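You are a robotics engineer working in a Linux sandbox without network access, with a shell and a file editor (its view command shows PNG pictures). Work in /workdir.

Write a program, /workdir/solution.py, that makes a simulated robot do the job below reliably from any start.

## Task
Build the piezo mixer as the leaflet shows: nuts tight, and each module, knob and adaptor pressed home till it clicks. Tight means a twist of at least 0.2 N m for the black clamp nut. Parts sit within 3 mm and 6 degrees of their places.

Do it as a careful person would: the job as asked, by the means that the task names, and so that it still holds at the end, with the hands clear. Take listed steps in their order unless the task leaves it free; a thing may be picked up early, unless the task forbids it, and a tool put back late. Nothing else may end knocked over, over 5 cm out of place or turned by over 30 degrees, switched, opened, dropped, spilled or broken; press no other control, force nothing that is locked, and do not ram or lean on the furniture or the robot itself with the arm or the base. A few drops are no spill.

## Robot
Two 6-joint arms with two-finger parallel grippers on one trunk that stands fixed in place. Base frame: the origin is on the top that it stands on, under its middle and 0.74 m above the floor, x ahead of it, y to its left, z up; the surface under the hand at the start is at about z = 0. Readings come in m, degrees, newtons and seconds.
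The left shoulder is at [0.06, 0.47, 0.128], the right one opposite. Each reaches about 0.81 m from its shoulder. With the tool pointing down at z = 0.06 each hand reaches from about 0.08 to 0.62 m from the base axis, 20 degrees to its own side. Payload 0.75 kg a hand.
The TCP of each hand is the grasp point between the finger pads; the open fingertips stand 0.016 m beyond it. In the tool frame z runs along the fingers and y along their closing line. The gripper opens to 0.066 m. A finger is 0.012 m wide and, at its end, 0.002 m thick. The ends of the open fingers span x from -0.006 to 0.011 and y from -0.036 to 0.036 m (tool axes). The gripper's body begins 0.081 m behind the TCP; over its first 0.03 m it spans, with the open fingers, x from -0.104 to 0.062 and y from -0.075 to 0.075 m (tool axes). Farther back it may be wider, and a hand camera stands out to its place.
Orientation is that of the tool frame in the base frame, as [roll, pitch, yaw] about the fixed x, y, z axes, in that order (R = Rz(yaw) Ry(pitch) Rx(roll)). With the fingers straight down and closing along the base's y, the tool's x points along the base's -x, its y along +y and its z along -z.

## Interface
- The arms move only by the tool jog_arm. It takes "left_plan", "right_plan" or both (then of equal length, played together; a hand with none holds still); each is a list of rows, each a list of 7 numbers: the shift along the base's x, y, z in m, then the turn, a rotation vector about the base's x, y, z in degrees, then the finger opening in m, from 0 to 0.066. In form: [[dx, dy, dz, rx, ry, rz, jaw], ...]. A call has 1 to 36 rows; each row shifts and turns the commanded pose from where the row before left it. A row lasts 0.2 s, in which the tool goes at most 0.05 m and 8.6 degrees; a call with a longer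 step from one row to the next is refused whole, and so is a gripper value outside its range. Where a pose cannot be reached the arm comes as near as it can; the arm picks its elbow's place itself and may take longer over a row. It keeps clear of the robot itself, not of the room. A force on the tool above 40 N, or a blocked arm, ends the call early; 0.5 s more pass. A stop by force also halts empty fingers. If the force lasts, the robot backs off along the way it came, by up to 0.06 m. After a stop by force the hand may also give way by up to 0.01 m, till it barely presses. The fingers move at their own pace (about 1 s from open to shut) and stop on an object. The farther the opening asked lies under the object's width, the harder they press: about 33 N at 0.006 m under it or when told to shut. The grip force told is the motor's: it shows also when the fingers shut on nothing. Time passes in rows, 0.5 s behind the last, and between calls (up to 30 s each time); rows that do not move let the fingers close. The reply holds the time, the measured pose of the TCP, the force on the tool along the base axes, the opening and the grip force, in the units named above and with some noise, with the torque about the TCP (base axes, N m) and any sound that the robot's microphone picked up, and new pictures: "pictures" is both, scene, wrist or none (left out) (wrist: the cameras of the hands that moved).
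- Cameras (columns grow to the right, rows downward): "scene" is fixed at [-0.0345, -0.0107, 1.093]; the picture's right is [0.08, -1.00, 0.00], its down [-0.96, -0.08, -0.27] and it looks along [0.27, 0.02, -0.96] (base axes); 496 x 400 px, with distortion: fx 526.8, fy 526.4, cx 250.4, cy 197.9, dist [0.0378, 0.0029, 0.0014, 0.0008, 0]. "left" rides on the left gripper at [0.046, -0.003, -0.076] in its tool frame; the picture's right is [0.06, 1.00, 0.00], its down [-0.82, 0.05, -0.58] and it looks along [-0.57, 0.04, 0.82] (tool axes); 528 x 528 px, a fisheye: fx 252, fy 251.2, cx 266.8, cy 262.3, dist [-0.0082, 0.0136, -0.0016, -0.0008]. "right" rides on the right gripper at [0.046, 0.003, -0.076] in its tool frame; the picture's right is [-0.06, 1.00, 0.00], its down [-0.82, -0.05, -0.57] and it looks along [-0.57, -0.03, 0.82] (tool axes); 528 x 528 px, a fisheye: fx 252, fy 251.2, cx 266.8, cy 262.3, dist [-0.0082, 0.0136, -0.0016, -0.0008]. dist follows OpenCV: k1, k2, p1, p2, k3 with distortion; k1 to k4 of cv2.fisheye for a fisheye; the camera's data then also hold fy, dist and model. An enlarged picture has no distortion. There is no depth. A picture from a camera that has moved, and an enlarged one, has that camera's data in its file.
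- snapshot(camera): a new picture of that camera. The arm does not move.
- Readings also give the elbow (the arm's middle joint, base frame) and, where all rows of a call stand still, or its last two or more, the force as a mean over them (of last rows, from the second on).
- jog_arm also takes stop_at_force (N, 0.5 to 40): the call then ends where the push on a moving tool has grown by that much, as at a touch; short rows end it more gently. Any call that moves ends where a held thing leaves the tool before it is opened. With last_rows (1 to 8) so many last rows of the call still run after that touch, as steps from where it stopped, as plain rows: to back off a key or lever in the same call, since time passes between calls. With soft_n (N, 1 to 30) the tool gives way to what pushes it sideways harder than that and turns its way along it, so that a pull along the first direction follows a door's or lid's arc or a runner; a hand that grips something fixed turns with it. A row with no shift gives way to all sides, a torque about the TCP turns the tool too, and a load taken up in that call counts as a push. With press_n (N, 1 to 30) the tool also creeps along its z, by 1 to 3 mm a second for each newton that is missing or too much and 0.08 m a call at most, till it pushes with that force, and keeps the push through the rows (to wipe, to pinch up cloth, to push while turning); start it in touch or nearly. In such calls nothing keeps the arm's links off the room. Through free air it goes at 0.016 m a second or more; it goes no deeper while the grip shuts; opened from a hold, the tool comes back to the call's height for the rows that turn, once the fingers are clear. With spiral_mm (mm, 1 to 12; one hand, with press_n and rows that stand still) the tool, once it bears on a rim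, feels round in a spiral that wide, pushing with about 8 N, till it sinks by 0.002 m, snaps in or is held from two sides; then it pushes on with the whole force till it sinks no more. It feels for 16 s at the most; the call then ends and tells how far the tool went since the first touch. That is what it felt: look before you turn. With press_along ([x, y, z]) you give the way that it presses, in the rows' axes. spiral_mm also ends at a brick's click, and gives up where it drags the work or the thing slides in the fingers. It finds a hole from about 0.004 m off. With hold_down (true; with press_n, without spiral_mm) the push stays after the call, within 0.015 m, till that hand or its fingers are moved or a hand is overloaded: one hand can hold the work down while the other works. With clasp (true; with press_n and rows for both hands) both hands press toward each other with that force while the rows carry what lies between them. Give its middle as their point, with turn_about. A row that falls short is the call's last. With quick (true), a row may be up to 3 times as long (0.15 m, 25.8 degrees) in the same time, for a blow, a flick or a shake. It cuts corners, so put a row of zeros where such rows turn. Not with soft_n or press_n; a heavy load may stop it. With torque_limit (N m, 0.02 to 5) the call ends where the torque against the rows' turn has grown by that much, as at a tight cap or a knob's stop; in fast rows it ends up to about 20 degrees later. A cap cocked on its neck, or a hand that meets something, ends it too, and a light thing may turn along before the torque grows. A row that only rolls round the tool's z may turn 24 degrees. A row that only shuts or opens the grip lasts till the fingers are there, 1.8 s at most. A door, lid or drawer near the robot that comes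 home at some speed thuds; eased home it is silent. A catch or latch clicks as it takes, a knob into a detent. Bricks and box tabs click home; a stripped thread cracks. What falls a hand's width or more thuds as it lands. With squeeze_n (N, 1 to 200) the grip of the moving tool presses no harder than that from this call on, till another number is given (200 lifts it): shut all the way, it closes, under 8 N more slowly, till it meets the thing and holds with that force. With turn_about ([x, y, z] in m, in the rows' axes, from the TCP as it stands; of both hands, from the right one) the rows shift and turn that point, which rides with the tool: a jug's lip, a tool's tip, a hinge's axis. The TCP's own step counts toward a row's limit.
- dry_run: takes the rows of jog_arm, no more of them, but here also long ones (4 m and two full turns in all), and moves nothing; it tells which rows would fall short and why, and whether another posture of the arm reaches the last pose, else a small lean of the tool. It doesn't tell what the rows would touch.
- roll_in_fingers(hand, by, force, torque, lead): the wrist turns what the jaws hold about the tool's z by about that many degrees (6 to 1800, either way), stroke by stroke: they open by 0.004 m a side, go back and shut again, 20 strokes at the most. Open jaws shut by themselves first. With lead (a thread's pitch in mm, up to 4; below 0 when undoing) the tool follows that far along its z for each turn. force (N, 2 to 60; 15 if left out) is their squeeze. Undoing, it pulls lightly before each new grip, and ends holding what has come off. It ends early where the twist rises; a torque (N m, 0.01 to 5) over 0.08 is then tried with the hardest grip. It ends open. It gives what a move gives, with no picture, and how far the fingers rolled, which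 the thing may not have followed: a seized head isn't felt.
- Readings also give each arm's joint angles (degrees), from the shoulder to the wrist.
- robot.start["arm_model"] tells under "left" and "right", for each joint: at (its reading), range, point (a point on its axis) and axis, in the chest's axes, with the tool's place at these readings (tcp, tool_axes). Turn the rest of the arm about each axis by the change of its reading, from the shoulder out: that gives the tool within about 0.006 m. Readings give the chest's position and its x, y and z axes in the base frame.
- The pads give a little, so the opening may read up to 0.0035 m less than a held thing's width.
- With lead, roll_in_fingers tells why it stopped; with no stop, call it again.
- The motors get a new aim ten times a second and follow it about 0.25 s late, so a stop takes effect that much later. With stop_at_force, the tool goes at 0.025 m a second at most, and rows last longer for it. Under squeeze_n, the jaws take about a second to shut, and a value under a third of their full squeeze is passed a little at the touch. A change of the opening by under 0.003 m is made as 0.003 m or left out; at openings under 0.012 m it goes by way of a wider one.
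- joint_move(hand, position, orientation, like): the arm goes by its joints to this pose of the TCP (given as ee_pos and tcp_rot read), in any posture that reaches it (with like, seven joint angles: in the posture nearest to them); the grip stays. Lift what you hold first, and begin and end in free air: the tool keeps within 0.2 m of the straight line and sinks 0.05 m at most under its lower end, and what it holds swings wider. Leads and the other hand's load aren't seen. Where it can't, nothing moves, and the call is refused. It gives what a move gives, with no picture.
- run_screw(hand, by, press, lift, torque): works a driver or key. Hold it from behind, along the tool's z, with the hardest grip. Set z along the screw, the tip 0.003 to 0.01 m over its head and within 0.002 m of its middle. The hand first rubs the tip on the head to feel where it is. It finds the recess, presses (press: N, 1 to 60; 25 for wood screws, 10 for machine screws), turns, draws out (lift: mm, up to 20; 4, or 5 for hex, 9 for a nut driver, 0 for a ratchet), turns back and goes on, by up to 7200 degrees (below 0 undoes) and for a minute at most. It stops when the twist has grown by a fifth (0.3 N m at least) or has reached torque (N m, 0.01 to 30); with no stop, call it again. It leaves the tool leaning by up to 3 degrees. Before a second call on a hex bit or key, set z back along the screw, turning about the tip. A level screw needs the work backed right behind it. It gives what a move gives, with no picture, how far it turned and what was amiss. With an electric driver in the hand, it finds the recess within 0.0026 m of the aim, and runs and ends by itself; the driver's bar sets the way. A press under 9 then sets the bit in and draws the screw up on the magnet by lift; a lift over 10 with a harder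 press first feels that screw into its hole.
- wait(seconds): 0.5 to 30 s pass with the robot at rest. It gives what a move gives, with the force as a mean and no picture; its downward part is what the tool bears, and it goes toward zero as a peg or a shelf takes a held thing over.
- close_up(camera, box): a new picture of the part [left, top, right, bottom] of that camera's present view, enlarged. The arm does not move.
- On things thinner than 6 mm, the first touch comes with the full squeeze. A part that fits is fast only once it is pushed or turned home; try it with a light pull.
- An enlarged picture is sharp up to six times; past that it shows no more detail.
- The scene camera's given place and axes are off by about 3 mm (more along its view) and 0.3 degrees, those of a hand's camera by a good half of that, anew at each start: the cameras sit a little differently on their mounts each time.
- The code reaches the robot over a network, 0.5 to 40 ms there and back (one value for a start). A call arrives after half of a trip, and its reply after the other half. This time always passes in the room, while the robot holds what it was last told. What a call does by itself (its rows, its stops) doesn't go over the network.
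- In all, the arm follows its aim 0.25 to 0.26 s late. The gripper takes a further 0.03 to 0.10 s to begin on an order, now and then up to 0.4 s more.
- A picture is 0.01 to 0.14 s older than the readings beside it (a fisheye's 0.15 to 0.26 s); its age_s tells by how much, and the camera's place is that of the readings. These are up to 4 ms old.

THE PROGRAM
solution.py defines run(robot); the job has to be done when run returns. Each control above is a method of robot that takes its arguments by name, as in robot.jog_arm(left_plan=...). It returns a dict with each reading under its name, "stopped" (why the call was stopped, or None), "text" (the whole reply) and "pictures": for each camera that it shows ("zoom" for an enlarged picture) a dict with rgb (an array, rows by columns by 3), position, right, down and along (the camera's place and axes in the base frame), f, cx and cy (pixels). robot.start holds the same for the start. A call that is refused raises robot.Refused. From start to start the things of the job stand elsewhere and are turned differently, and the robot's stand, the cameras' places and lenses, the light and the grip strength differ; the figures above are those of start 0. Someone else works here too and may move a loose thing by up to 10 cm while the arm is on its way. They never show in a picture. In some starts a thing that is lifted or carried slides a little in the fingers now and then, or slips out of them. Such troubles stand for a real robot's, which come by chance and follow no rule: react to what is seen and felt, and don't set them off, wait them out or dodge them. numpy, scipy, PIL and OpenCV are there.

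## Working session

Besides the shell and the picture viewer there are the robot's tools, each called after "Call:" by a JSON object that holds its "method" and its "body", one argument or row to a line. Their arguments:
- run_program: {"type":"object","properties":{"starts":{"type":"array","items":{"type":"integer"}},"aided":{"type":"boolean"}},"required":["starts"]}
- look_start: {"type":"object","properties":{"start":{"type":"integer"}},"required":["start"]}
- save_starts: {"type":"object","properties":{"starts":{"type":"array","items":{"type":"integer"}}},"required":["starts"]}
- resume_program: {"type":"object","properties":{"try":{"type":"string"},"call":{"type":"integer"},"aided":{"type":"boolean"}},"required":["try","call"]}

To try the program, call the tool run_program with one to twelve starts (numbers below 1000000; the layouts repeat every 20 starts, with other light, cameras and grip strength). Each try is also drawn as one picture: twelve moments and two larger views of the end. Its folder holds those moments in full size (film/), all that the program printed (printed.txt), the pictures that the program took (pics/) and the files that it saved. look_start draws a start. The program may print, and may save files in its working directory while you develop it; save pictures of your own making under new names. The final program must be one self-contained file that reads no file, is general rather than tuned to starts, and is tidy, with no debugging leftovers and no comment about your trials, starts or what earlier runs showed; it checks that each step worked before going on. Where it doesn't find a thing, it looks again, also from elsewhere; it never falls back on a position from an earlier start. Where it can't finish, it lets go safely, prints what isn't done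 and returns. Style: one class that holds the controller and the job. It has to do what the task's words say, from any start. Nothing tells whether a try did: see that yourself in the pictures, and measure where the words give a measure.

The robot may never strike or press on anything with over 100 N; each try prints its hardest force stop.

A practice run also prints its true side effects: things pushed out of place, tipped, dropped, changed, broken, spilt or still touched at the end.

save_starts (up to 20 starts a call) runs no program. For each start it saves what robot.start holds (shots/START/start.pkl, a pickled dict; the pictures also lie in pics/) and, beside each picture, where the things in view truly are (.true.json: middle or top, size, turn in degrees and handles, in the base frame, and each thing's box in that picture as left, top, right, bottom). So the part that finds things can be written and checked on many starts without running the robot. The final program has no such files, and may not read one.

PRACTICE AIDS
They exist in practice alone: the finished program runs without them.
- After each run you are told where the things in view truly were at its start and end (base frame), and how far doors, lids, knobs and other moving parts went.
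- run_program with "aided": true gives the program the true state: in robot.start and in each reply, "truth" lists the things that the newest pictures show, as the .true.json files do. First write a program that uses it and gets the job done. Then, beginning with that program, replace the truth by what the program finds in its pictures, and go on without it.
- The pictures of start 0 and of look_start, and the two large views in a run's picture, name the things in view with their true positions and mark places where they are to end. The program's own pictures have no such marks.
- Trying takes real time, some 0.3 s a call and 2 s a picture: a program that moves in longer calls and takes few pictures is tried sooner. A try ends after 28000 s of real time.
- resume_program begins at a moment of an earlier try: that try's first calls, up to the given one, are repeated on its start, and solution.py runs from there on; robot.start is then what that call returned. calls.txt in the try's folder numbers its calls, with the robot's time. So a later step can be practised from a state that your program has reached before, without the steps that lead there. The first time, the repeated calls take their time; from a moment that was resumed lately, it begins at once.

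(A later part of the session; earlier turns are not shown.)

```bash
cd /workdir && cat src/see.py src/parts.py
```

```text
from ctl import *
#--
class Seeing(Control):

    # ------------------------------------------------------------ finding the parts

    def ground(self, start, direction):
        """Where a ray first meets the table or something fixed on it."""
        fixed = [(self.built, self.console), (MAT, self.mat)]
        hits = [cast(solid, carry(inverse(frame), start), direction[None] @ frame[:3, :3]).min()
                for solid, frame in fixed]
        return start + direction * min(*hits, start[2] / max(-direction[2], 1e-3))

    def in_the_way(self, view, at, but=None):
        """The things around a point that may hide what lies there."""
        return view.others + [(solid, frame) for solid, frame in self.things(but) if solid is not MAT
                              and distance(solid, carry(inverse(frame), [at]))[0] < 90]

    def identify(self, view, at, kind, reach):
        """The best fit of a part of some kind, however it lies, near a point."""
        others = self.in_the_way(view, at)
        floors = {round(self.ground(at + (dx, dy, 100), -Z)[2]) for dx in (-6, 6) for dy in (-6, 6)}
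        lies = [shifted(lie, (*at[:2], floor)) for floor in {min(floors), max(floors)} for lie in kind.lies]
        rough = self.search(view, kind.rough, lies, reach, [60, 60, 4, 12, 12, 12], others, 8)
        if not rough.share:
            return rough
        if kind is MODULE and rough.share > 0.3:
            pivot = pose(carry(rough.pose, kind.shape.middle))
            rolls = [pivot @ pose(turn=yaw * Z) @ pose(turn=roll * rough.pose[:3, 0]) @ inverse(pivot) @ rough.pose
                     for roll in range(-24, 25, 8) for yaw in (0, 180)]
            starts = [shifted(roll, rise * unit(view.pose[:3, 3] - at)) for roll in rolls for rise in (-6, 0, 6)]
            rough = best_of(rough, self.search(view, kind.rough, starts, 10, [10, 10, 4, 6, 6, 6], others))
        start = knob_way_up(view, rough.pose) if kind is KNOB else rough.pose
        return best_of(*(fit_edges([(view, others)], kind.shape, start @ pose(turn=spin * Z), [5, 5, 3, 8, 8, 8], (4, 3, 2, 2))
                         for spin in ((0, 180) if kind is MODULE else (0,))))

    def note_colour(self, part, view, frame):
        if part.kind.painted:
            others = self.in_the_way(view, frame[:3, 3], part)
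            tint = tint_of(painted_pixels(view, part.kind.shape, frame, part.kind.painted, others))
            part.tint = np.maximum(part.tint, tint)

    def add_part(self, kind, fit):
        """Enter a part that was seen, unless a better find takes up its place."""
        middle = carry(fit.pose, [kind.shape.middle])
        rivals = [part for part in self.parts if distance(part.kind.shape, carry(inverse(part.pose), middle))[0] < 2
                  or distance(kind.shape, carry(inverse(fit.pose) @ part.pose, [part.kind.shape.middle]))[0] < 2]
        part = SimpleNamespace(kind=kind, pose=fit.pose, score=fit.score, tint=np.zeros(4),
                               width=0, misses=0, pushes=0, fast=False)
        if all(rival.score < fit.score for rival in rivals):
            self.parts = [other for other in self.parts if not any(other is rival for rival in rivals)] + [part]
        return part

    def nearest_arm(self, at):
        return min(self.arms.values(), key=lambda arm: np.linalg.norm(at - arm.shoulder) + 80 * arm.parked)

    def looks_at(self, at, radius):
        """Close pictures of a place from one side after another."""
        arm = self.nearest_arm(at)
        if arm.jaw < OPEN:
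            self.set_jaw(arm, OPEN)
        for turn in np.roll((40, -40, -120, 120, 0, 180), -self.setbacks):
            if self.view_from_above(arm, at, 190, wrapped(heading(at - arm.shoulder) + turn), ahead=18):
                yield self.picture(arm, at + radius * np.array([X, -X, Y, -Y]), 1.0)

    def examine(self, at, kinds):
        """Find out what lies near a point. A part counts if its shape fits the pictures from two sides."""
        looks = self.looks_at(at + 10 * Z, 10 + 1.3 * max(kind.shape.radius for kind in kinds))
        views, finds = [], []
        for view in itertools.islice(looks, 2):
            views.append(view)
            fits = [(kind, self.identify(view, at, kind, 6 + 0.75 * kind.shape.radius)) for kind in kinds]
            self.log('look', view, max(fits, key=lambda f: f[1].score)[1], fits, at)
            finds += [(kind, fit) for kind, fit in fits if fit.share > 0.52]
            if not finds:
                return
        verdicts = []
        for kind, fit in finds:
            fits = [fit]
            for view in views + views[::-1][1:]:
                fits.append(self.refine([view], kind.shape, fits[-1].pose, [2, 2, 2, 4, 4, 4], 3))
            shares, score = [fit.share for fit in fits[-2:]], fits[-2].score + fits[-1].score
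            self.log('both', None, kind.name, np.round(shares, 2), [round(fit.score) for fit in fits[-2:]], fits[-1].pose[:3, 3], round(fits[-1].pose[2, 2], 2))
            if len(views) == 2 and min(shares) > 0.55 and np.mean(shares) > 0.66 and score > 3.5 * kind.shape.radius:
                verdicts.append((score, kind, fits[-2:]))
        if verdicts:
            score, kind, fits = max(verdicts, key=lambda verdict: verdict[0])
            part = self.add_part(kind, SimpleNamespace(pose=max(fits, key=lambda fit: fit.score).pose, score=score))
            for view, fit in zip(views, fits[::-1]):
                self.note_colour(part, view, fit.pose)
                self.log('found', view, fit, part)

    def sights(self, view, on_console=False):
        """The places in a picture from above that show something not accounted for."""
        skip = (MAT, LEAFLET, self.built) if on_console else (MAT, LEAFLET)
        unknown = lambda: free_mask(view, [thing for thing in self.things() if not any(thing[0] is s for s in skip)], 10)
        free = free_mask(view, view.others, 2) * free_mask(view, [(LEAFLET, self.leaflet)], 15)
        corners = corner_map(view, free * unknown(), 5)
        for _ in range(40):
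            row, column = np.unravel_index(corners.argmax(), corners.shape)
            if corners[row, column] < 0.13:
                break
            cv2.circle(corners, (int(column), int(row)), 10, 0, -1)
            ray = view.pose[:3, :3] @ rays(view, (column, row))[0]
            at = self.ground(view.pose[:3, 3], ray)
            if (-90 < at[0] < 680 and abs(at[1]) < 550 and angle_between(ray, -Z) < 42
                    and all(np.linalg.norm(at - other) > 14 for other in self.examined)):
                self.examined.append(at)
                yield at
                corners *= unknown()

    def find_long(self, solid, guess, tops):
        """Look for the bar or the rack at a pose, then all around it, and then closely where it seems to be."""
        arm, best = self.nearest_arm(guess[:3, 3]), NO_FIT
        for away, reach, turn in ((250, 25, 6), (300, 110, 30), (250, 15, 3)):
            self.view_from_above(arm, guess[:3, 3], away, ahead=10)
            view = self.picture(arm, carry(guess, solid.edges[:, :3]), 1.2) if reach < 30 else self.picture(arm)
            guesses = [pose((*guess[:2, 3], top), (heading(guess[:3, 0]) + yaw) * Z)
                       for top in tops for yaw in range(-turn, turn + 1, 3)]
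            fit = self.search(view, solid, guesses, reach, [reach, reach, 1.5, 1, 0.5, 4], [(self.built, self.console)],
                              6 * len(tops))
            self.log('middle', view, fit, solid)
            if reach < 30:
                best = max(best, fit, key=lambda fit: fit.share)
            elif fit.share:
                guess = fit.pose
            if best.share > 0.68:
                break
        return best if self.sure(best, 0.62) else NO_FIT

    def find_bar(self):
        """Find the bar behind the console: on its supports, on the mat or on the table."""
        fit = self.find_long(BAR.shape, self.console @ pose((124, 0, -17.5)), (MAT_TOP + 18, MAT_TOP + 12, 12))
        if fit.share:
            self.add_part(BAR, fit)

    def find_rack(self):
        """Find the rack; the adaptors that are known to stand in it go with it."""
        fit = self.find_long(RACK, self.rack, (MAT_TOP + 28,))
        if fit.share:
            for part in self.parts:
                if part.kind is ADAPTOR and distance(RACK, carry(inverse(self.rack), [part.pose[:3, 3]]))[0] < 4:
                    part.pose = fit.pose @ inverse(self.rack) @ part.pose
            self.rack = fit.pose

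    def stations(self, wide):
        """The places over which the cameras are held to search the table, and by which hand."""
        far = self.mat[0, 3] + 150
        rows = [(x, 280) for x in np.linspace(far, 80, 3)]
        if wide:
            rows = [(x, y) for x in np.linspace(40, far + 60, 4) for y in (110, 400)]
        return [(arm, np.array([x, y * arm.sign, 10])) for arm in self.arms.values() for x, y in rows]

    def survey(self):
        views = []
        for arm in self.arms.values():
            self.calibrate(arm)
            views += [self.picture(arm) for other, place in self.stations(False)
                      if other is arm and self.view_from_above(arm, place, 330)]
        self.rack = self.console @ pose((-125, 0, -7.5))
        for y in RACK_HOLES:
            self.add_part(ADAPTOR, SimpleNamespace(pose=self.rack @ pose(y * Y), score=0))
        self.find_rack()
        self.find_bar()
        fit = fit_edges([(view, view.others) for view in views], LEAFLET, self.leaflet, [12, 15, 1, 0.3, 3, 2],
                        np.geomspace(22, 2, 9))
        self.leaflet = fit.pose
        for view in views: self.log('leaflet', view, fit)
        for view in views[::-1]:
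            for at in self.sights(view):
                self.examine(at, (MODULE, KNOB, NUT))

    def look_into(self, kind, socket):
        """Enter the part that stands in a seat or in the rack, if there is one."""
        for view in itertools.islice(self.looks_at(socket[:3, 3] + 15 * Z, 10 + 1.3 * kind.shape.radius), 2):
            fit = self.fit_in_socket([view], kind, socket)
            self.log('socket', view, fit, SimpleNamespace(kind=kind, pose=socket, tint=np.zeros(4)))
            if self.sure(fit, 0.65):
                return self.note_colour(self.add_part(kind, fit), view, fit.pose)

    def leads(self, kind, near):
        """Places at which a missing part may lie, from the likeliest on.

        Right beside other things a part does not stand out, so the ground around a point is gone over in any case.
        """
        by_distance = lambda places: sorted(places, key=lambda place: np.linalg.norm(place[1] - near))
        places = [(self.nearest_arm(near), near), *by_distance(self.stations(False)), *by_distance(self.stations(True))]
        for arm, place in places:
            if self.view_from_above(arm, place, 300, (0, 40, -40)[self.setbacks % 3]):
                self.set_jaw(arm, OPEN)
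                view = self.picture(arm)
                self.log('hunt', view, NO_FIT)
                yield from self.sights(view)
                if place is near:
                    for dx, dy in itertools.product((0, 1, -1), repeat=2):
                        yield self.ground(near + (8 + kind.shape.radius) * np.array([dx, dy, 0]) + 100 * Z, -Z)
                if np.linalg.norm(place - self.console[:3, 3]) < 220:
                    yield from self.sights(view, on_console=True)

    def hunt(self, kind):
        """Search until each empty seat of a kind has its part, beginning where one went missing."""
        near = (self.console[:3, 3] if self.last_seen is None else self.last_seen) * (1, 1, 0) + 10 * Z
        self.last_seen, self.examined = None, []
        if np.linalg.norm(near[:2] - self.console[:2, 3]) < 160:
            self.console = self.find_console(self.nearest_arm(near))
        sockets = [self.console @ seat for seat in self.unfilled[kind.name].values()]
        if kind is BAR:
            self.find_bar()
        if kind is ADAPTOR:
            self.find_rack()
            sockets += [self.rack @ pose(y * Y) for y in RACK_HOLES]
        for socket in sorted(sockets, key=lambda socket: np.linalg.norm(socket[:3, 3] - near)):
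            close = np.linalg.norm(socket[:2, 3] - near[:2]) < 20 + 40 * self.setbacks
            taken = any(np.linalg.norm((part.pose - socket)[:2, 3]) < 6 for part in self.needed(kind))
            if close and not taken and self.lacking(kind):
                self.look_into(kind, socket)
        kinds = [kind] + [other for other in (MODULE, KNOB, NUT) if other is not kind and self.unfilled[other.name]]
        for at in self.leads(kind, near) if self.lacking(kind) else ():
            self.examine(at, kinds)
            if not self.lacking(kind):
                break

    # ------------------------------------------------------------ looking closely

    def details(self, arm, kind, frame, margin=1.3):
        """Enlarged pictures of a part; of a long one, its ends and its middle."""
        points = carry(frame, kind.rough.edges[:, :3])
        if kind is not BAR:
            return [self.picture(arm, points, margin)]
        pieces = [points[np.abs(kind.rough.edges[:, 1] - y) < 30] for y in (-100, 0, 100)]
        camera = inverse(arm.pose @ arm.mount)
        return [self.picture(arm, piece, margin) for piece in pieces
                if in_picture(arm.lens, project(arm.lens, carry(camera, piece)), 12).mean() > 0.3]

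    def refine(self, views, solid, start, spread, reach, but=None, axes=np.eye(4)):
        """Fit a shape near a pose. Bevels give false fits along the line of sight, so it is tried at three depths."""
        sights = [(view, self.in_the_way(view, start[:3, 3], but)) for view in views]
        ray = carry(start, solid.middle) - views[-1].pose[:3, 3]
        pixels = reach * views[-1].focal[0] / np.linalg.norm(ray)
        fit = fit_edges(sights, solid, start, spread, np.geomspace(max(pixels, 4), 2.5, 6), start, axes)
        return best_of(fit, *(fit_edges(sights, solid, shifted(fit.pose, depth * unit(ray)), spread, (5, 4, 3, 2.5), start, axes)
                              for depth in (-2, 2)))

    def scan(self, views, part, frames, spread, axes=np.eye(4)):
        """Fit a part wherever its outline matches best around some poses, at one depth after another."""
        solid, view, back = part.kind.shape, views[-1], inverse(views[-1].pose)
        sights = [(view, self.in_the_way(view, part.pose[:3, 3], part)) for view in views]
        others = [(other, back @ frame) for other, frame in sights[-1][1]]
        ray = carry(part.pose, solid.middle) - view.pose[:3, 3]
        pixels = 8 * view.focal[0] / np.linalg.norm(ray)
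        best = NO_FIT
        for depth in range(-10, 11, 2):
            matches = [match for frame in frames for match in slide_edges(
                view, solid, back @ shifted(frame, depth * unit(ray)), others, pixels, 2, 1)]
            if matches:
                start = view.pose @ max(matches, key=lambda match: match[0])[1]
                best = best_of(best, fit_edges(sights, solid, start, spread, (7, 5, 4, 3, 2.5), start, axes))
        return best

    def fit_near(self, views, part):
        """Fit a part that another hand, or this one from elsewhere, may have seen some millimetres off."""
        fit = self.refine(views, part.kind.shape, part.pose, [4, 4, 3, 3, 3, 5], 5, part)
        fit = best_of(fit, self.scan(views, part, [part.pose, pose(part.pose[:3, 3], fit.pose[:3, :3])], [3, 3, 3, 3, 3, 5]))
        return self.refine(views, part.kind.shape, fit.pose, [1, 1, 0.7, 0.7, 0.7, 1], 1, part)

    def fit_in_socket(self, views, kind, socket, but=None):
        """Fit a part that stands in its seat or in the rack, however deep."""
        return best_of(*(self.refine(views, kind.shape, socket @ pose(height * Z), [0.8, 0.8, 3, 1.5, 1.5, 1], 2, but)
                         for height in np.arange(-4, kind.entry, 4)))

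    def fit_held(self, views, part, tool):
        """Fit a held part where it was in the fingers, or where it may have slid or swung between their pads."""
        solid, pads, down = part.kind.shape, tool @ pose(10 * Z), unit(tool[2, :3] * (-1, 0, -1))
        still = best_of(*(self.refine(views, solid, shifted(part.pose, side * tool[:3, 1]), [1, 0.7, 1, 0.4, 1, 0.4], 1.5,
                                      part, tool) for side in (0, -1.3, 1.3)))
        starts = [pads @ pose(slide * down, swing * Y) @ inverse(pads) @ still.pose
                  for slide, swing in ((0, 0), (4, 0), (8, 0), (3, 8), (3, -8))]
        slid = best_of(*(self.refine(views, solid, start, PLAY, 2.5, part, tool) for start in starts),
                       self.scan(views, part, [part.pose], PLAY, tool))
        self.log('held', views[-1], slid if slid.score > 1.15 * still.score else still, part, still, slid)
        return slid if slid.score > 1.15 * still.score else still

    def check_hold(self, arm):
        """Learn how a held part sits in the fingers; tells how far it has slid, or None if it is not to be seen."""
        part = arm.held
        views = self.details(arm, part.kind, part.pose, 1.25)
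        fit = self.fit_held(views, part, arm.pose)
        if fit.share < 0.5:
            views = self.details(arm, part.kind, part.pose, 2)
            far = self.scan(views, part, [shifted(part.pose, slide * arm.pose[:3, 2]) for slide in (-14, 14)], PLAY, arm.pose)
            self.log('far', views[-1], far, part)
            fit = far if far.share > 0.6 else fit
        if not self.sure(fit, 0.5):
            return None
        change = offset(part.pose, fit.pose)
        part.pose, arm.hold = fit.pose, inverse(fit.pose) @ arm.pose
        self.note_colour(part, views[-1], part.pose)
        return np.abs(change).max()

    def check_console(self, arm, seat):
        """Learn where the console stands as this hand sees it from here."""
        at = carry(self.console, seat[:3, 3] * (1, 1, 0))
        view = self.picture(arm, at + [(x, y, 0) for x in (-50, 50) for y in (-50, 50)], 1.0)
        around, start = moved(self.built, -seat[:3, 3]), self.console @ seat
        fit = fit_edges([(view, view.others + self.loose())], around, start, [3, 3, 1.5, 0.3, 0.3, 1])
        if fit.share < 0.6:
            wider = self.search(view, around, [start @ pose(turn=yaw * Z) for yaw in (0, -3, 3)], 20,
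                                [15, 15, 1.5, 0.3, 0.3, 3], self.loose())
            fit = wider if wider.score > 1.2 * fit.score else fit
        self.log('console', view, fit, around, start)
        if not self.sure(fit, 0.45):
            self.console = self.find_console(arm)
            raise Setback("the console was not where it had been")
        self.console = fit.pose @ inverse(seat)
from arm import *
#--
# ---------------------------------------------------------------- the kit
# x points away from the robot. The console's, the rack's and the bar's origins lie on their tops,
# a module's under its plate, a knob's and a nut's at the bottom, an adaptor's at the foot of its body.

COLOURS = ("red", "yellow", "green", "blue", "white")
SLOTS = (72, 36, 0, -36, -72)
JACKS = [(-54, y) for y in SLOTS[:4]]
STUDS = [(56, 106), (56, -106)]
RACK_HOLES = (66, 22, -22, -66)


def console_shape(step):
    return shape(
        step, boxes=[(-75, 75, -122, 122, -35, 0)],
        rods=[(*jack, 7.5, 0, 2) for jack in JACKS]
        + [(*stud, *rod) for stud in STUDS for rod in ((7, 0, 3.3), (3, 3.3, 31))],
        frames=[frame for y in SLOTS for frame in ((-12.6, 52.6, y - 12.6, y + 12.6, 0),
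                                                   (-34, -27, y - 13, y + 13, 0.3))],
        rings=[(*jack, 4.7, 2) for jack in JACKS] + [(*stud, 2, 32.5) for stud in STUDS])


def module_shape(step):
    return shape(step, boxes=[(-32, 32, -12, 12, -24.4, 0), (-42, 43, -17, 17, 0, 2.5), (-1.8, 21.8, -6, 6, 2.5, 18)],
                 rods=[(-25, 0, 5, 2.5, 4.3), (-25, 0, 3, 4.3, 13.9)], frames=[(-30, 30, -10, 10, -26.4)],
                 rings=[(-25, 0, 2, 14.9)])


def knob_shape(step):
    return shape(step, rods=[(0, 0, 9.5, 0, 16.6), (0, 0, 8.3, 17.8, 17.85)], rings=[(0, 0, 9.5, 10.4), (0, 0, 3.1, 0)])


def nut_shape(step):
    return shape(step, rods=[(0, 0, 12.65, 3.5, 14), (0, 0, 7, 0, 3.5)], rings=[(0, 0, 3.5, 14)])


def bar_shape(step):
    return shape(step, boxes=[(-7, 7, -118, 118, -12, 0)], rings=[(0, y, 4, 0) for _, y in STUDS])


def adaptor_shape(step):
    return shape(step, rods=[(0, 0, 3.17, -25, 0), (0, 0, 6.9, 0, 25.7), (0, 0, 4.1, 25.7, 34)], rings=[(0, 0, 1.7, 34)])


def rack_shape(step):
    return shape(step, boxes=[(-12, 12, -82, 82, -28, 0)])


def finger_shape(gap):
    """Both fingers in the tool's frame, as stairs of boxes."""
    boxes = []
    for low, high in ((8, 16), (-2, 8), (-14, -2), (-30, -14), (-48, -30), (-75, -48)):
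        back = 16 - (low + high) / 2
        wide, thick = 5.5 + 0.3 * back, min(2 + 0.33 * back, 21)
        boxes += [(2 - wide, 2 + wide, *sorted((side * gap / 2, side * (gap / 2 + thick))), low, high)
                  for side in (-1, 1)]
    return shape(12, boxes=boxes)


@functools.lru_cache
def hand_balls(gap):
    """The hand's surface as balls in the tool's frame; they swell with the distance from the fingertips."""
    corners = lambda x0, x1, y0, y1, z: [(x, y, z) for x in (x0, x1) for y in (y0, y1)]
    slices = []
    for back in (0, 3, 6, 9, 13, 17, 22, 28, 35, 43, 52, 62, 74, 88):
        wide, thick = 5.3 + 0.3 * back, min(2 + 0.33 * back, 21)
        slices += [(2.5 - wide, 2.5 + wide, side * gap / 2, side * (gap / 2 + thick), 16 - back) for side in (-1, 1)]
    for *sides, z0, z1 in ((-32, 32, -75, 75, -110, -75), (32, 62, -22, 22, -115, -70),
                           (-106, -32, -25, 25, -140, -92), (-45, 45, -45, 45, -240, -110)):
        slices += [(*sides, z) for z in np.linspace(z0, z1, 2 + (z1 - z0) // 25)]
    points = np.vstack([np.vstack([corners(*s), frame_points(*s, 3.5 + (16 - s[4]) / 9)[:, :3]]) for s in slices])
    return np.column_stack([points, np.clip(0.07 * (6 - points[:, 2]), 0, 10)])


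MAT_TOP, CONSOLE_TOP = 9.0, 44.5
CONSOLE, RACK = console_shape(2), rack_shape(3)
MAT = shape(10, boxes=[(-160, 160, -340, 340, -MAT_TOP, 0)])
LEAFLET = shape(8, boxes=[(0, 3, -210, 210, 0, 297)])
WALLS = shape(200, boxes=[(370, 600, -900, 900, 0, 900), (305, 600, -900, 900, 330, 440),  # from the mat; with the sill
                          (-900, 600, -900, -640, 0, 900)])
POLE = shape(50, rods=[(0, 0, 50, 0, 90), (0, 0, 25, 90, 800)])
ARM_BASE = shape(50, rods=[(0, 0, 120, 0, 60), (0, 0, 85, 60, 170)])


HUES = unit(np.array([(1, -0.05), (0.1, -1), (-0.9, -0.43), (-0.62, 0.78)]))  # as log(R / G) and log(B / G)
PALEST = np.array([0.2, 0.2, 0.2, 0.33])                                      # below these a part is white


def tint_of(colours):
    """How strongly some pixels show red, yellow, green and blue; glare may have bleached most of them."""
    if len(colours) < 30:
        return np.zeros(4)
    chroma = np.log((colours[:, [0, 2]] + 8) / (colours[:, [1]] + 8))
    return np.percentile(chroma @ HUES.T - np.abs(chroma @ (HUES[:, ::-1] * (1, -1)).T), 75, axis=0)


def colour_of(tint):
    return COLOURS[np.argmax(np.r_[tint - PALEST, 0])]


def knob_way_up(view, frame):
    """A knob's pose, turned over if the end that faces the camera calls for it: only the bottom has a hole."""
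    local = inverse(view.pose) @ frame
    facing = -unit(carry(local, (0, 0, 9))) @ local[:3, 2]
    light = [np.median(sample(view.soft, project(view, carry(local, ring_points(0, 0, r, 17.85 * (facing > 0), 1)[:, :3])))
                       .sum(axis=1)) for r in (1.5, 5.5)]
    if abs(facing) > 0.35 and (light[0] < 0.85 * light[1]) == (facing > 0):
        return frame @ pose(17.85 * Z, 180 * X)
    return frame


def resting(solid, turn):
    """The pose of a shape that lies on the origin, turned by a rotation vector."""
    frame = pose(turn=turn)
    return shifted(frame, -carry(frame, solid.middle) * (1, 1, 0) - carry(frame, solid.edges[:, :3])[:, 2].min() * Z)


def grips(at, yaws, leans, depth, width):
    """Poses of the TCP in a part's frame, with the fingertips a depth beyond a point and the width they meet."""
    return [(hand_pose(at, yaw, sign * lean) @ pose((-2.5, 0, depth - 16)), width)
            for yaw in yaws for lean in leans for sign in ((1, -1) if lean else (1,))]


def kind_of(name, make, step, symmetry, tilts, rests, holds, seats, entry, top=None, painted=()):
    """All that is known of one kind of part.

    symmetry: turning it by this angle about its z changes nothing. tilts: how it may be found lying.
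    rests: how it may be set down. entry: its height over the seat when it first meets the console.
    top: where to press on it till it clicks. painted: the pieces of its shape that show its colour.
    """
    solid = make(step)

    def lying(tilts, step):
        yaws = lambda tilt: range(0, 360 if tilt % 180 else max(symmetry, step), step)
        return [pose(turn=yaw * Z) @ resting(solid, tilt * X) for tilt in tilts for yaw in yaws(tilt)]

    widths, holds = [width for _, width in holds], np.array([hold for hold, _ in holds])
    rests, spins = np.array(lying(rests, 30)), np.array([pose(turn=spin * Z) for spin in range(0, 360, symmetry)])
    return SimpleNamespace(
        name=name, shape=solid, rough=make(3 * step), round=symmetry < 20, painted=painted,
        spins=spins,
        lies=lying(tilts, 20 if solid.radius < 30 else 10 if solid.radius < 80 else 4), rests=rests,
        holds=holds, widths=widths,
        seats={label: pose(at) for label, at in seats.items()}, entry=entry, top=top)


MODULE = kind_of(
    "module", module_shape, 1.5, 360, (0, 78, -78), (0, 78, -78),
    grips((10, 0, 11.5), (0, 180), (0, 10, 20), 6.5, 12)
    + grips((10, 0, 11.5), (90, -90), (0, 15, 33, 39, 45, 58, 72), 5.5, 23.6)
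    + [(pose((10, 0, -4.2), side * 90 * X) @ hold, width)
       for side in (1, -1) for hold, width in grips((0, 0, 0), (0, 180), (0, 15, 30), 4, 44.4)],
    {colour: (20, y, 0) for colour, y in zip(COLOURS, SLOTS)}, 26.4, top=(8, 0, 18), painted=(1, 2))
BAR = kind_of(
    "locking bar", bar_shape, 2, 180, (0,), (0,),
    [hold for y in (0, 18, -18) for hold in grips((0, y, -4), (90,), (0, 10, 20, 30), 4, 14)],
    {"only": (56, 0, 15)}, 29.5)
NUT = kind_of(
    "clamp nut", nut_shape, 0.8, 15, (0, 30), (0,),
    grips((-2, 0, 10), (0,), (0, 15, 30, 45), 4.5, 25.6),
    {side: (*stud, 15) for side, stud in zip(("left", "right"), STUDS)}, 17.5)
KNOB = kind_of(
    "knob", knob_shape, 0.7, 15, (0, 90, 180), (0, 90),
    grips((0, 0, 10), (0,), (0, 10, 20, 40, 45, 50, 70, 90, 135, 160), 4.5, 19),
    {colour: (-5, y, 5) for colour, y in zip(COLOURS, SLOTS)}, 9.9, top=(0, 0, 17.85), painted=(0, 1))
ADAPTOR = kind_of(
    "adaptor", adaptor_shape, 0.8, 15, (90,), (90,),
    grips((0, 0, 17), (0,), (0, 10, 20, 40, 45, 50, 90), 4, 13.8),
    {f"IN {n + 1}": (*jack, 2) for n, jack in enumerate(JACKS)}, 26, top=(0, 0, 34))
PUSH = 33     # the most with which a part is pressed home, N
NUDGE = 15    # and with which the bar is helped over the tips of its studs
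TWIST = 0.3   # what a tight nut must withstand by the wrist's reading, N m
STROKE = 320  # how far the wrist turns a nut with one grip
STEPS = (MODULE, BAR, NUT, KNOB, ADAPTOR)
```

```bash
cd /workdir && cat t_run.py t_fix.py tmp/stub.py; ls runs | tail -12
```

```text
import sys; sys.path.insert(0,'/workdir')
from harness import *
import job, parts, glob, os, time, traceback
from job import *
NAMES={n:v for n,v in vars(parts).items() if isinstance(v,SimpleNamespace)}
for n,k in list(NAMES.items()):
    if hasattr(k,'rough'): NAMES[n+'.shape']=k.shape; NAMES[n+'.rough']=k.rough
IDS={id(v):n for n,v in NAMES.items()}
class Pk(pickle.Pickler):
    def persistent_id(s,o): return IDS.get(id(o)) if isinstance(o,SimpleNamespace) else None
class Un(pickle.Unpickler):
    def persistent_load(s,n): return NAMES[n]
def nm(p): return f"{colour_of(p.tint) if p.kind.painted else ''} {p.kind.name}".strip()
def ps(F): return f"{np.round(F[:3,3],1)} tilt {angle_between(F[:3,2],Z):.0f} yaw {heading(F[:3,0]):.0f}"
class D(Job):
    stop_after=None; keep=[]
    def ck(s):
        r=s.robot; s.robot=None
        for a in s.arms.values(): a.lens.soft=None; a.lens.rgb=None; a.lens.ridges={}
        with open(f"ck_{r.lastn}_{r.last['t']:.1f}.pkl",'wb') as f: Pk(f).dump((r.lastn,s.__dict__))
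        s.robot=r; print(f'== checkpoint {r.lastn} t={r.last["t"]:.0f} cpu={time.process_time():.0f}')
    def step(s,kind):
        if s.unfilled[kind.name]: super().step(kind)
        if kind.name==s.stop_after: raise Stop()
    def take(s,kind):
        if s.robot.last: s.ck()
        return super().take(kind)
    def deliver(s,arm):
        if s.robot.last: s.ck()
        return super().deliver(arm)
    def survey(s):
        if s.console is None: s._survey()
        if s.stop_after=='survey': s.ck(); raise Stop()
    def _survey(s):
        if s.console is None:
            Job.survey(s)
            print('console',ps(s.console))
            for p in s.parts: print('  ',nm(p),ps(p.pose),round(p.score),p.tint)
    def log(s,tag,view,x,*r):
        n=s.robot.n; p=r[0] if r and hasattr(r[0],'kind') else None; t=f'[{n}] {tag}'
        if view is not None:
            solid=p.kind.shape if p else {'cal':s.built,'leaflet':LEAFLET}.get(tag)
            if tag=='console': solid=r[0]
            if tag=='middle': solid=r[0]
            if tag=='look': solid=[k for k,f in r[0] if f is x][0].shape
            count[0]=n
            if tag in('leaflet','found'): s.k=getattr(s,'k',0)+1; tag0=tag; tag=f'{tag}{s.k:02d}'
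            show(view,[(solid,x.pose,view.others)] if x.share else [],f'{tag} {n} {x.share:.2f}')
            if tag in KEEP:
                v=SimpleNamespace(**{**vars(view),'soft':None,'ridges':{}})
                with open(f'view_{n:04d}_{tag}.pkl','wb') as f: Pk(f).dump(dict(view=v,fit=x,part=p,console=s.console,built=s.built,parts=s.parts,mat=s.mat,extra=r[1:]))
            if tag=='cal': return
            if tag=='look': print(t,np.round(r[1]),' '.join(f'{k.name[:4]} {f.share:.2f}/{f.score:.0f}' for k,f in r[0]),ps(x.pose) if x.share else ''); return
            if tag=='console': print(t,f'{x.share:.2f}',offset(r[1],x.pose)); return
            print(t,nm(p) if p else '',f'{x.share:.2f}/{x.score:.0f}',ps(x.pose) if x.share else '','d',offset(p.pose,x.pose) if p and x.share and 'found' not in tag else '',*[f'{e.share:.2f}/{e.score:.0f}' if hasattr(e,'share') else e for e in r[1:]])
        elif tag in QUIET: pass
        elif tag=='move': print(t,nm(p),x.arm.side,f'w{x.width} tilt {tilt_of(p.pose@x.hold):.0f}->{tilt_of(x.goal@x.hold):.0f} cost {x.cost:.0f}',x.seat or ps(x.goal))
        elif tag=='press': print(t,r[1],'F',r[0].force,'in console',np.round(carry(inverse(s.console),(r[0].pose@inverse(r[0].hold))[:3,3]),1),brief(x)[:300])
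        else: print(t,x,*[f'F {e.force} gap {e.gap:.1f}' if hasattr(e,'gap') else e for e in r])
QUIET=('travel','settle','lower','push')
KEEP=('inspect','near','held','seated','look')
def run(robot,cls=D):
    t=robot.start['t']
    if t>0.5:
        st=os.getcwd().split('_')[-1]; f=min(sorted(glob.glob(f'/workdir/runs/*_{st}/ck_[0-9]*_*.pkl'))[::-1],key=lambda f:round(abs(float(f.split('_')[-1][:-4])-t)/2)); print(t); n,d=Un(open(f,'rb')).load(); print('loaded',f)
        c=cls.__new__(cls); c.__dict__.update(d); c.robot=Tap(robot,n)
    else: c=cls(Tap(robot))
    out=sys.stdout; sys.stdout=open('log.txt','w',buffering=1)
    try: c.run()
    except Stop: pass
    except Exception: traceback.print_exc(file=sys.stdout)
    sys.stdout=out
    L=open('log.txt').read().split('\n'); print('\n'.join([l[:150] for l in L if l.startswith(('Trying','Giving','Traceback','Not done'))][:12]))
    print('end calls',c.robot.n,'t',round(c.robot.last['t']),'cpu',round(time.process_time()),'rss',__import__('resource').getrusage(0).ru_maxrss//1024,'left',{k:list(v) for k,v in c.unfilled.items() if v})
from t_run import *
import job
ST=int(os.getcwd().split('start')[-1]) if 'start' in os.getcwd() else 0
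class B(D):
    sizes=(1.2,1.8,2.5,3.5,1.5,5)
    def click_in(s,arm,part,way):
        if arm.held:   # weak grip push, so that the top press has to do it
            s.clicked=part.fast; s.push(arm,5,way+3); part.fast=s.clicked
        else: super().click_in(arm,part,way)
    def check_console(s,arm,seat):
        super().check_console(arm,seat)
        if getattr(s,'inject',None) is not None and sys._getframe(1).f_code.co_name=='enter':
            e=s.inject; s.inject=None
            s.console=s.console@seat@pose((e[0],e[1],0),e[2]*Z)@inverse(seat); print('INJECT',e)
    def step(s,kind):
        if kind is not BAR: return super().step(kind)
        rng=np.random.default_rng(ST)
        for k,size in enumerate(s.sizes):
            e=rng.normal(0,1,3); e=e*size/max(np.hypot(e[0]+e[2],e[1]),np.hypot(e[0]-e[2],e[1]))*(1,1,1/1.85)
            built=s.built; s.inject=e; n=s.robot.n; print('TRIAL',k,size)
            super().step(kind); print('RESULT',k,size,e,s.robot.n-n)
            if k<len(s.sizes)-1:
                s.built=built; s.unfilled[BAR.name]=dict(BAR.seats)
                s.add_part(BAR,SimpleNamespace(pose=s.console@BAR.seats['only'],score=300))
_run=run
def run(robot): _run(robot,B)
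import sys; sys.path.insert(0,'/workdir')
from t_run import *
D.stop_after=None; Tap.calls=1450; Tap.secs=3600
044_start332
044_start334
044_start338
044_start339
045_start313
045_start314
045_start332
045_start338
045_start341
045_start343
045_start346
045_start350
```

```bash
cd /workdir && for s in 314 332; do echo == $s; grep -E "^\[[0-9]+\] (home|seated|top|pressed|eased)|^Trying" runs/045_start$s/log.txt | cut -c1-230 | head -48; done
```

```text
== 314
[174] eased [-0. -0. -4.] F [-1.  -1.1  2.5] gap 23.2
[174] home [-0.19  0.06 13.24  0.04  0.3   0.11] F [-1.  -1.1  2.5] gap 23.2 False
[178] seated blue module 0.61/84 [343.6 -22.2  59. ] tilt 1 yaw -0 d [ 0.21 -0.07  0.58 -0.52 -0.74 -0.15] [-0.05 -0.33 13.48 -0.46 -0.43 -0.03] [0.   0.   0.   0.67]
[186] top [ 0.26 -1.22  2.99  0.17 -0.41  0.19] F [2.2 2.9 7.8] gap 0.0
[194] eased [  2.36   2.32 -32.  ] F [1.4 2.3 8. ] gap 0.0
[194] pressed [ 0.17 -2.03  4.4   0.38 -0.33  0.19] F [1.4 2.3 8. ] gap 0.0 False
[198] seated blue module 0.61/82 [344.8 -22.1  53.6] tilt 2 yaw -0 d [ 1.15  0.18 -5.39  0.64  2.81 -0.34] [ 1.01 -0.14  8.33  0.2   2.41 -0.36] [0.   0.   0.   0.67]
Trying again: the module is not quite home.
[209] eased [ 1.32  1.44 -5.4 ] F [-3.1 -4.1  0.6] gap 11.0
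[209] home [ 1.27 -0.76  7.53  0.63  2.35  0.1 ] F [-3.1 -4.1  0.6] gap 11.0 False
[213] seated blue module 0.69/98 [344.5 -22.5  53.7] tilt 1 yaw 0 d [-0.39  0.6   0.86 -0.4  -1.23 -0.05] [ 1.02 -0.27  8.04  0.24  1.12  0.06] [0.   0.   0.   0.67]
[221] top [-0.68  0.33 -1.41 -0.1  -0.09 -0.12] F [ 3.7  5.8 12. ] gap 0.0
[230] eased [  3.96   5.2  -34.  ] F [-1.4 -0.9  7. ] gap 0.0
[230] pressed [-0.89  0.83 -1.12 -0.32 -0.27 -0.12] F [-1.4 -0.9  7. ] gap 0.0 False
[234] seated blue module 0.72/114 [345.  -22.1  52.4] tilt 2 yaw -0 d [ 0.55  0.4  -1.29 -0.66  0.91 -0.12] [ 1.33 -0.02  7.26 -0.38  2.05 -0.07] [0.   0.   0.   0.67]
Trying again: the module is not quite home.
[263] eased [-0.92 -0.64 -8.6 ] F [1.5 3.8 7.5] gap 11.0
[263] home [ 0.05 -0.23  6.86  0.1   0.11  0.04] F [1.5 3.8 7.5] gap 11.0 False
[267] seated blue module 0.69/114 [343.5 -22.1  52.8] tilt 0 yaw -0 d [ 0.03  0.23  0.52  0.43  0.17 -0.09] [ 0.05 -0.15  7.13  0.51  0.32 -0.09] [0.   0.   0.   0.75]
[274] top [ 0.66 -0.34 -0.94  0.29 -0.22 -0.02] F [1.6 1.4 9.5] gap 0.0
[279] eased [  3.16   3.68 -16.  ] F [-1.1 -0.5  6.3] gap 0.0
[279] pressed [ 1.02 -0.54  6.07  0.1  -0.01 -0.01] F [-1.1 -0.5  6.3] gap 0.0 True
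[283] seated blue module 0.79/163 [342.7 -22.1  44.5] tilt 1 yaw -0 d [-0.75 -0.04 -8.37 -0.15  0.3  -0.35] [-0.65 -0.06 -1.    0.39  0.6  -0.43] [0.   0.   0.   0.75]
[313] eased [ 1.52 -2.04 -7.9 ] F [-3.8  5.8  2.2] gap 23.2
[313] home [-0.42 -0.35  7.36 -0.18 -0.   -0.01] F [-3.8  5.8  2.2] gap 23.2 False
[317] seated green module 0.68/111 [343.9  14.1  53.2] tilt 0 yaw 0 d [ 0.8   0.3   0.6   0.16 -0.45  0.23] [-0.03 -0.03  7.15 -0.06 -0.49  0.21] [0.   0.   1.09 0.  ]
[326] top [-0.85 -0.84 -0.35 -0.23 -0.01  0.05] F [ 3.3 -4.  12. ] gap 0.0
[331] eased [  2.24  -2.52 -16.  ] F [-0.9  0.7  3.8] gap 0.0
[331] pressed [-0.3  -0.81  6.85 -0.12 -0.01  0.03] F [-0.9  0.7  3.8] gap 0.0 True
[335] seated green module 0.68/107 [343.9  14.   45.3] tilt 1 yaw 0 d [-0.05 -0.14 -7.95  0.16 -0.27  0.11] [-0.05 -0.17 -0.4   0.12 -0.79  0.32] [0.   0.   1.09 0.  ]
[363] eased [-0. -0. -4.] F [ 0.  -0.8  3.2] gap 23.2
[363] home [ 0.24 -0.09 12.47  0.06  0.13  0.  ] F [ 0.  -0.8  3.2] gap 23.2 False
[367] seated yellow module 0.74/158 [343.   50.   57.5] tilt 1 yaw 0 d [-0.15 -0.   -0.26  0.63 -0.3   0.01] [ 0.02 -0.11 12.11  0.73 -0.02  0.12] [0.   1.24 0.   0.  ]
[373] top [-0.12 -2.33  0.26  0.16 -0.21  0.28] F [ 3.6  4.4 11.6] gap 0.0
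Trying again: the right hand stopped: stopped in row 3 (right hand): the force on the tool passed its limit at 40 N (the readings are from after the stop); the commanded pose is now the measured one.
[399] eased [-0.4   0.68 -8.  ] F [-4.1  4.7  0.4] gap 23.2
[399] home [ 1.39 -1.34  8.48  2.44  3.5   0.11] F [-4.1  4.7  0.4] gap 23.2 False
[403] seated yellow module 0.69/119 [344.9  49.5  54.2] tilt 4 yaw 0 d [-0.05  0.48  0.26 -0.25 -0.23  0.2 ] [ 1.11 -1.11  8.09  2.21  3.23  0.26] [0.   1.24 0.   0.  ]
[408] top [-0.27  0.59 -0.61 -0.11 -0.08  0.19] F [ 1.9 -2.5  9.6] gap 0.0
[416] eased [  0.36  -1.24 -32.  ] F [0.9 0.3 6.6] gap 0.0
[416] pressed [ 0.03  0.88 -0.73 -0.21 -0.08  0.19] F [0.9 0.3 6.6] gap 0.0 False
[420] seated yellow module 0.70/120 [344.7  49.3  53.6] tilt 3 yaw 0 d [-0.23 -0.15 -0.62 -0.46 -0.2  -0.03] [ 1.11 -0.98  8.29  1.77  3.08  0.3 ] [0.   1.24 0.   0.  ]
Trying again: the module is not quite home.
[455] eased [  0.44  -0.96 -10.8 ] F [ 0.2 -0.4  8.4] gap 11.0
[455] home [ 0.15 -0.25  8.11  0.12 -0.07 -0.01] F [ 0.2 -0.4  8.4] gap 11.0 False
[459] seated yellow module 0.85/194 [344.   49.9  54.1] tilt 0 yaw 0 d [0.48 0.51 0.69 0.12 0.39 0.31] [0.18 0.01 8.63 0.15 0.25 0.25] [0.   1.24 0.   0.  ]
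[467] top [-0.72 -1.42  0.09  0.21 -0.42  0.11] F [ 4.1 -5.1 11.9] gap 0.0
[473] eased [  1.56  -1.44 -20.  ] F [-2.2  2.2  4.5] gap 0.0
== 332
[195] eased [-0. -0. -4.] F [1.5 2.3 4.3] gap 23.0
[195] home [-0.19  0.16 12.81  0.04  0.17  0.13] F [1.5 2.3 4.3] gap 23.0 False
[199] seated yellow module 0.63/92 [346.7  -6.   58.7] tilt 1 yaw 0 d [ 0.63 -0.32  0.15 -0.62  0.65  0.24] [ 0.38  0.03 12.91 -0.53  0.8   0.42] [0.   1.32 0.   0.  ]
[208] top [ 0.45 -1.37  1.18  0.22 -0.1   0.17] F [ 0.8  2.6 10.6] gap 0.0
Trying again: the right hand stopped: stopped in row 3 (right hand): the force on the tool passed its limit at 40 N (the readings are from after the stop); the commanded pose is now the measured one.
[229] eased [-1.08 -1.4  -8.  ] F [-2.8 -6.   1.2] gap 11.2
[229] home [ 1.18 -0.16  8.78  0.59  3.62 -0.13] F [-2.8 -6.   1.2] gap 11.2 False
[233] seated yellow module 0.80/152 [347.7  -5.5  54.5] tilt 3 yaw -0 d [-0.48  0.28  0.22 -0.09 -0.48  0.04] [ 1.13  0.    8.76  0.41  3.17 -0.05] [0.   1.32 0.   0.  ]
[241] top [-0.45 -0.34 -2.17 -0.04  0.19  0.25] F [2.  3.4 9. ] gap 0.0
Trying again: the right hand stopped: stopped in row 3 (right hand): the force on the tool passed its limit at 40 N (the readings are from after the stop); the commanded pose is now the measured one.
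[274] eased [-0. -0. -4.] F [-3.4 -5.8  1.4] gap 11.2
[274] home [-0.05 -0.32 11.98  0.02  0.09 -0.02] F [-3.4 -5.8  1.4] gap 11.2 False
[278] seated yellow module 0.72/130 [347.2  -6.6  58.4] tilt 0 yaw -0 d [ 0.65  0.11  0.64 -0.02  0.28 -0.08] [ 0.15 -0.01 11.3  -0.04  0.44 -0.1 ] [0.   1.55 0.   0.  ]
[285] top [ 1.62 -0.37  1.34  0.2   0.12  0.09] F [ 3.1  4.1 10.7] gap 0.0
Trying again: the right hand stopped: stopped in row 3 (right hand): the force on the tool passed its limit at 40 N (the readings are from after the stop); the commanded pose is now the measured one.
[308] eased [-0.72 -1.36 -8.  ] F [-3.4 -5.9  0.9] gap 23.0
[308] home [ 1.28 -0.08  7.66 -0.06  3.09  0.15] F [-3.4 -5.9  0.9] gap 23.0 False
[312] seated yellow module 0.67/105 [348.2  -6.2  53.3] tilt 3 yaw 0 d [-0.27  0.05 -0.36 -0.1  -0.52  0.16] [ 1.01 -0.1   7.54 -0.14  2.49  0.38] [0.   1.55 0.   0.  ]
[318] top [-0.28  0.71 -1.96  0.09  0.19 -0.12] F [ 3.6  4.7 12.1] gap 0.0
Trying again: the right hand stopped: stopped in row 3 (right hand): the force on the tool passed its limit at 40 N (the readings are from after the stop); the commanded pose is now the measured one.
[345] eased [-1.2  1.6 -8. ] F [-1.   2.2  7.5] gap 11.2
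[345] home [ 1.21  0.31  7.37 -0.47  2.81  0.06] F [-1.   2.2  7.5] gap 11.2 False
[349] seated yellow module 0.78/149 [347.8  -6.3  52.5] tilt 3 yaw -0 d [-0.34 -0.49  0.01  0.32 -0.17 -0.03] [ 1.06 -0.06  7.38 -0.12  2.68  0.04] [0.   1.55 0.   0.  ]
[353] top [-0.05  0.02 -2.57  0.09  0.22  0.02] F [ 2.4 -4.6 10.5] gap 0.0
Trying again: the left hand stopped: stopped in row 3 (left hand): the force on the tool passed its limit at 40 N (the readings are from after the stop); the commanded pose is now the measured one.
[391] eased [-0. -0. -4.] F [-3.5  5.7  2.8] gap 23.0
[391] home [-0.06 -0.28  9.93 -0.   -0.23 -0.03] F [-3.5  5.7  2.8] gap 23.0 False
[395] seated yellow module 0.65/98 [344.5  -4.3  54.9] tilt 0 yaw 1 d [ 0.07  0.18 -0.34  0.24  0.08  0.01] [ 0.04 -0.    9.35  0.23 -0.18 -0.05] [0.   1.55 0.   0.  ]
[404] top [ 1.24 -0.37 -0.24  0.08  0.31  0.08] F [ 3.  -4.7  8.5] gap 0.0
[414] eased [  3.6   -6.44 -39.1 ] F [-4.4  8.7  1.9] gap 0.0
[414] pressed [ 0.97  0.15  8.09 -0.19 -0.31  0.05] F [-4.4  8.7  1.9] gap 0.0 True
[418] seated yellow module 0.82/190 [344.6  -4.2  45.7] tilt 0 yaw 1 d [ 0.01  0.1  -9.23 -0.33  0.42  0.07] [ 0.1   0.08  0.1  -0.08  0.2  -0.01] [0.   1.55 0.   0.  ]
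[449] eased [-0. -0. -4.] F [-5.2  7.4  0.4] gap 23.0
[449] home [ 0.51 -1.93 13.21 -0.87 -0.32  0.3 ] F [-5.2  7.4  0.4] gap 23.0 False
[453] seated green module 0.82/222 [345.  -41.6  53.9] tilt 2 yaw 1 d [-0.29  0.9  -4.59  2.94  0.75 -0.18] [ 0.26 -1.    8.4   2.12  0.49  0.11] [0.   0.   1.07 0.  ]
[461] top [-2.05  0.73 -2.7  -0.01 -0.29 -0.15] F [ 1.3 -1.   8.9] gap 0.0
[468] eased [  2.12  -1.84 -24.  ] F [-1.4  0.4  3.3] gap 0.0
[468] pressed [ 0.4   0.98  5.28 -0.21 -0.1  -0.1 ] F [-1.4  0.4  3.3] gap 0.0 True
[472] seated green module 0.77/163 [344.8 -40.8  45.5] tilt 1 yaw 1 d [-0.13  0.43 -8.42 -1.62 -0.57 -0.  ] [ 0.06 -0.15  0.12  0.54 -0.07  0.11] [0.   0.   1.07 0.  ]
[523] eased [-0.32  0.48 -5.2 ] F [0.  0.2 6.4] gap 23.0
[523] home [-0.17 -0.46 10.44  0.07  0.25  0.2 ] F [0.  0.2 6.4] gap 23.0 False
[527] seated white module 0.68/109 [ 345.4 -113.2   54.3] tilt 1 yaw 1 d [ 0.12  0.19 -0.73  0.38 -0.5  -0.09] [-0.   -0.42  9.27  0.49 -0.28  0.14] [0.   0.08 0.01 0.  ]
[535] top [ 0.56 -0.66 -1.19  0.34 -0.37 -0.03] F [1.5 0.2 9.5] gap 0.0
[543] eased [  2.08   1.4  -25.  ] F [-1.8 -1.6  5.4] gap 0.0
[543] pressed [ 0.79 -0.5   6.82  0.02  0.    0.04] F [-1.8 -1.6  5.4] gap 0.0 True
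[547] seated white module 0.80/177 [ 345.5 -113.2   45.3] tilt 0 yaw 1 d [ 0.03 -0.03 -8.92 -0.78  0.21 -0.5 ] [ 0.03 -0.13  0.26 -0.29 -0.08 -0.36] [0.   0.08 0.01 0.  ]
[599] eased [-0. -0. -4.] F [0.8 3.3 4.1] gap 23.0
[599] home [-0.49  0.07 12.89  0.18  0.15 -0.18] F [0.8 3.3 4.1] gap 23.0 False
```

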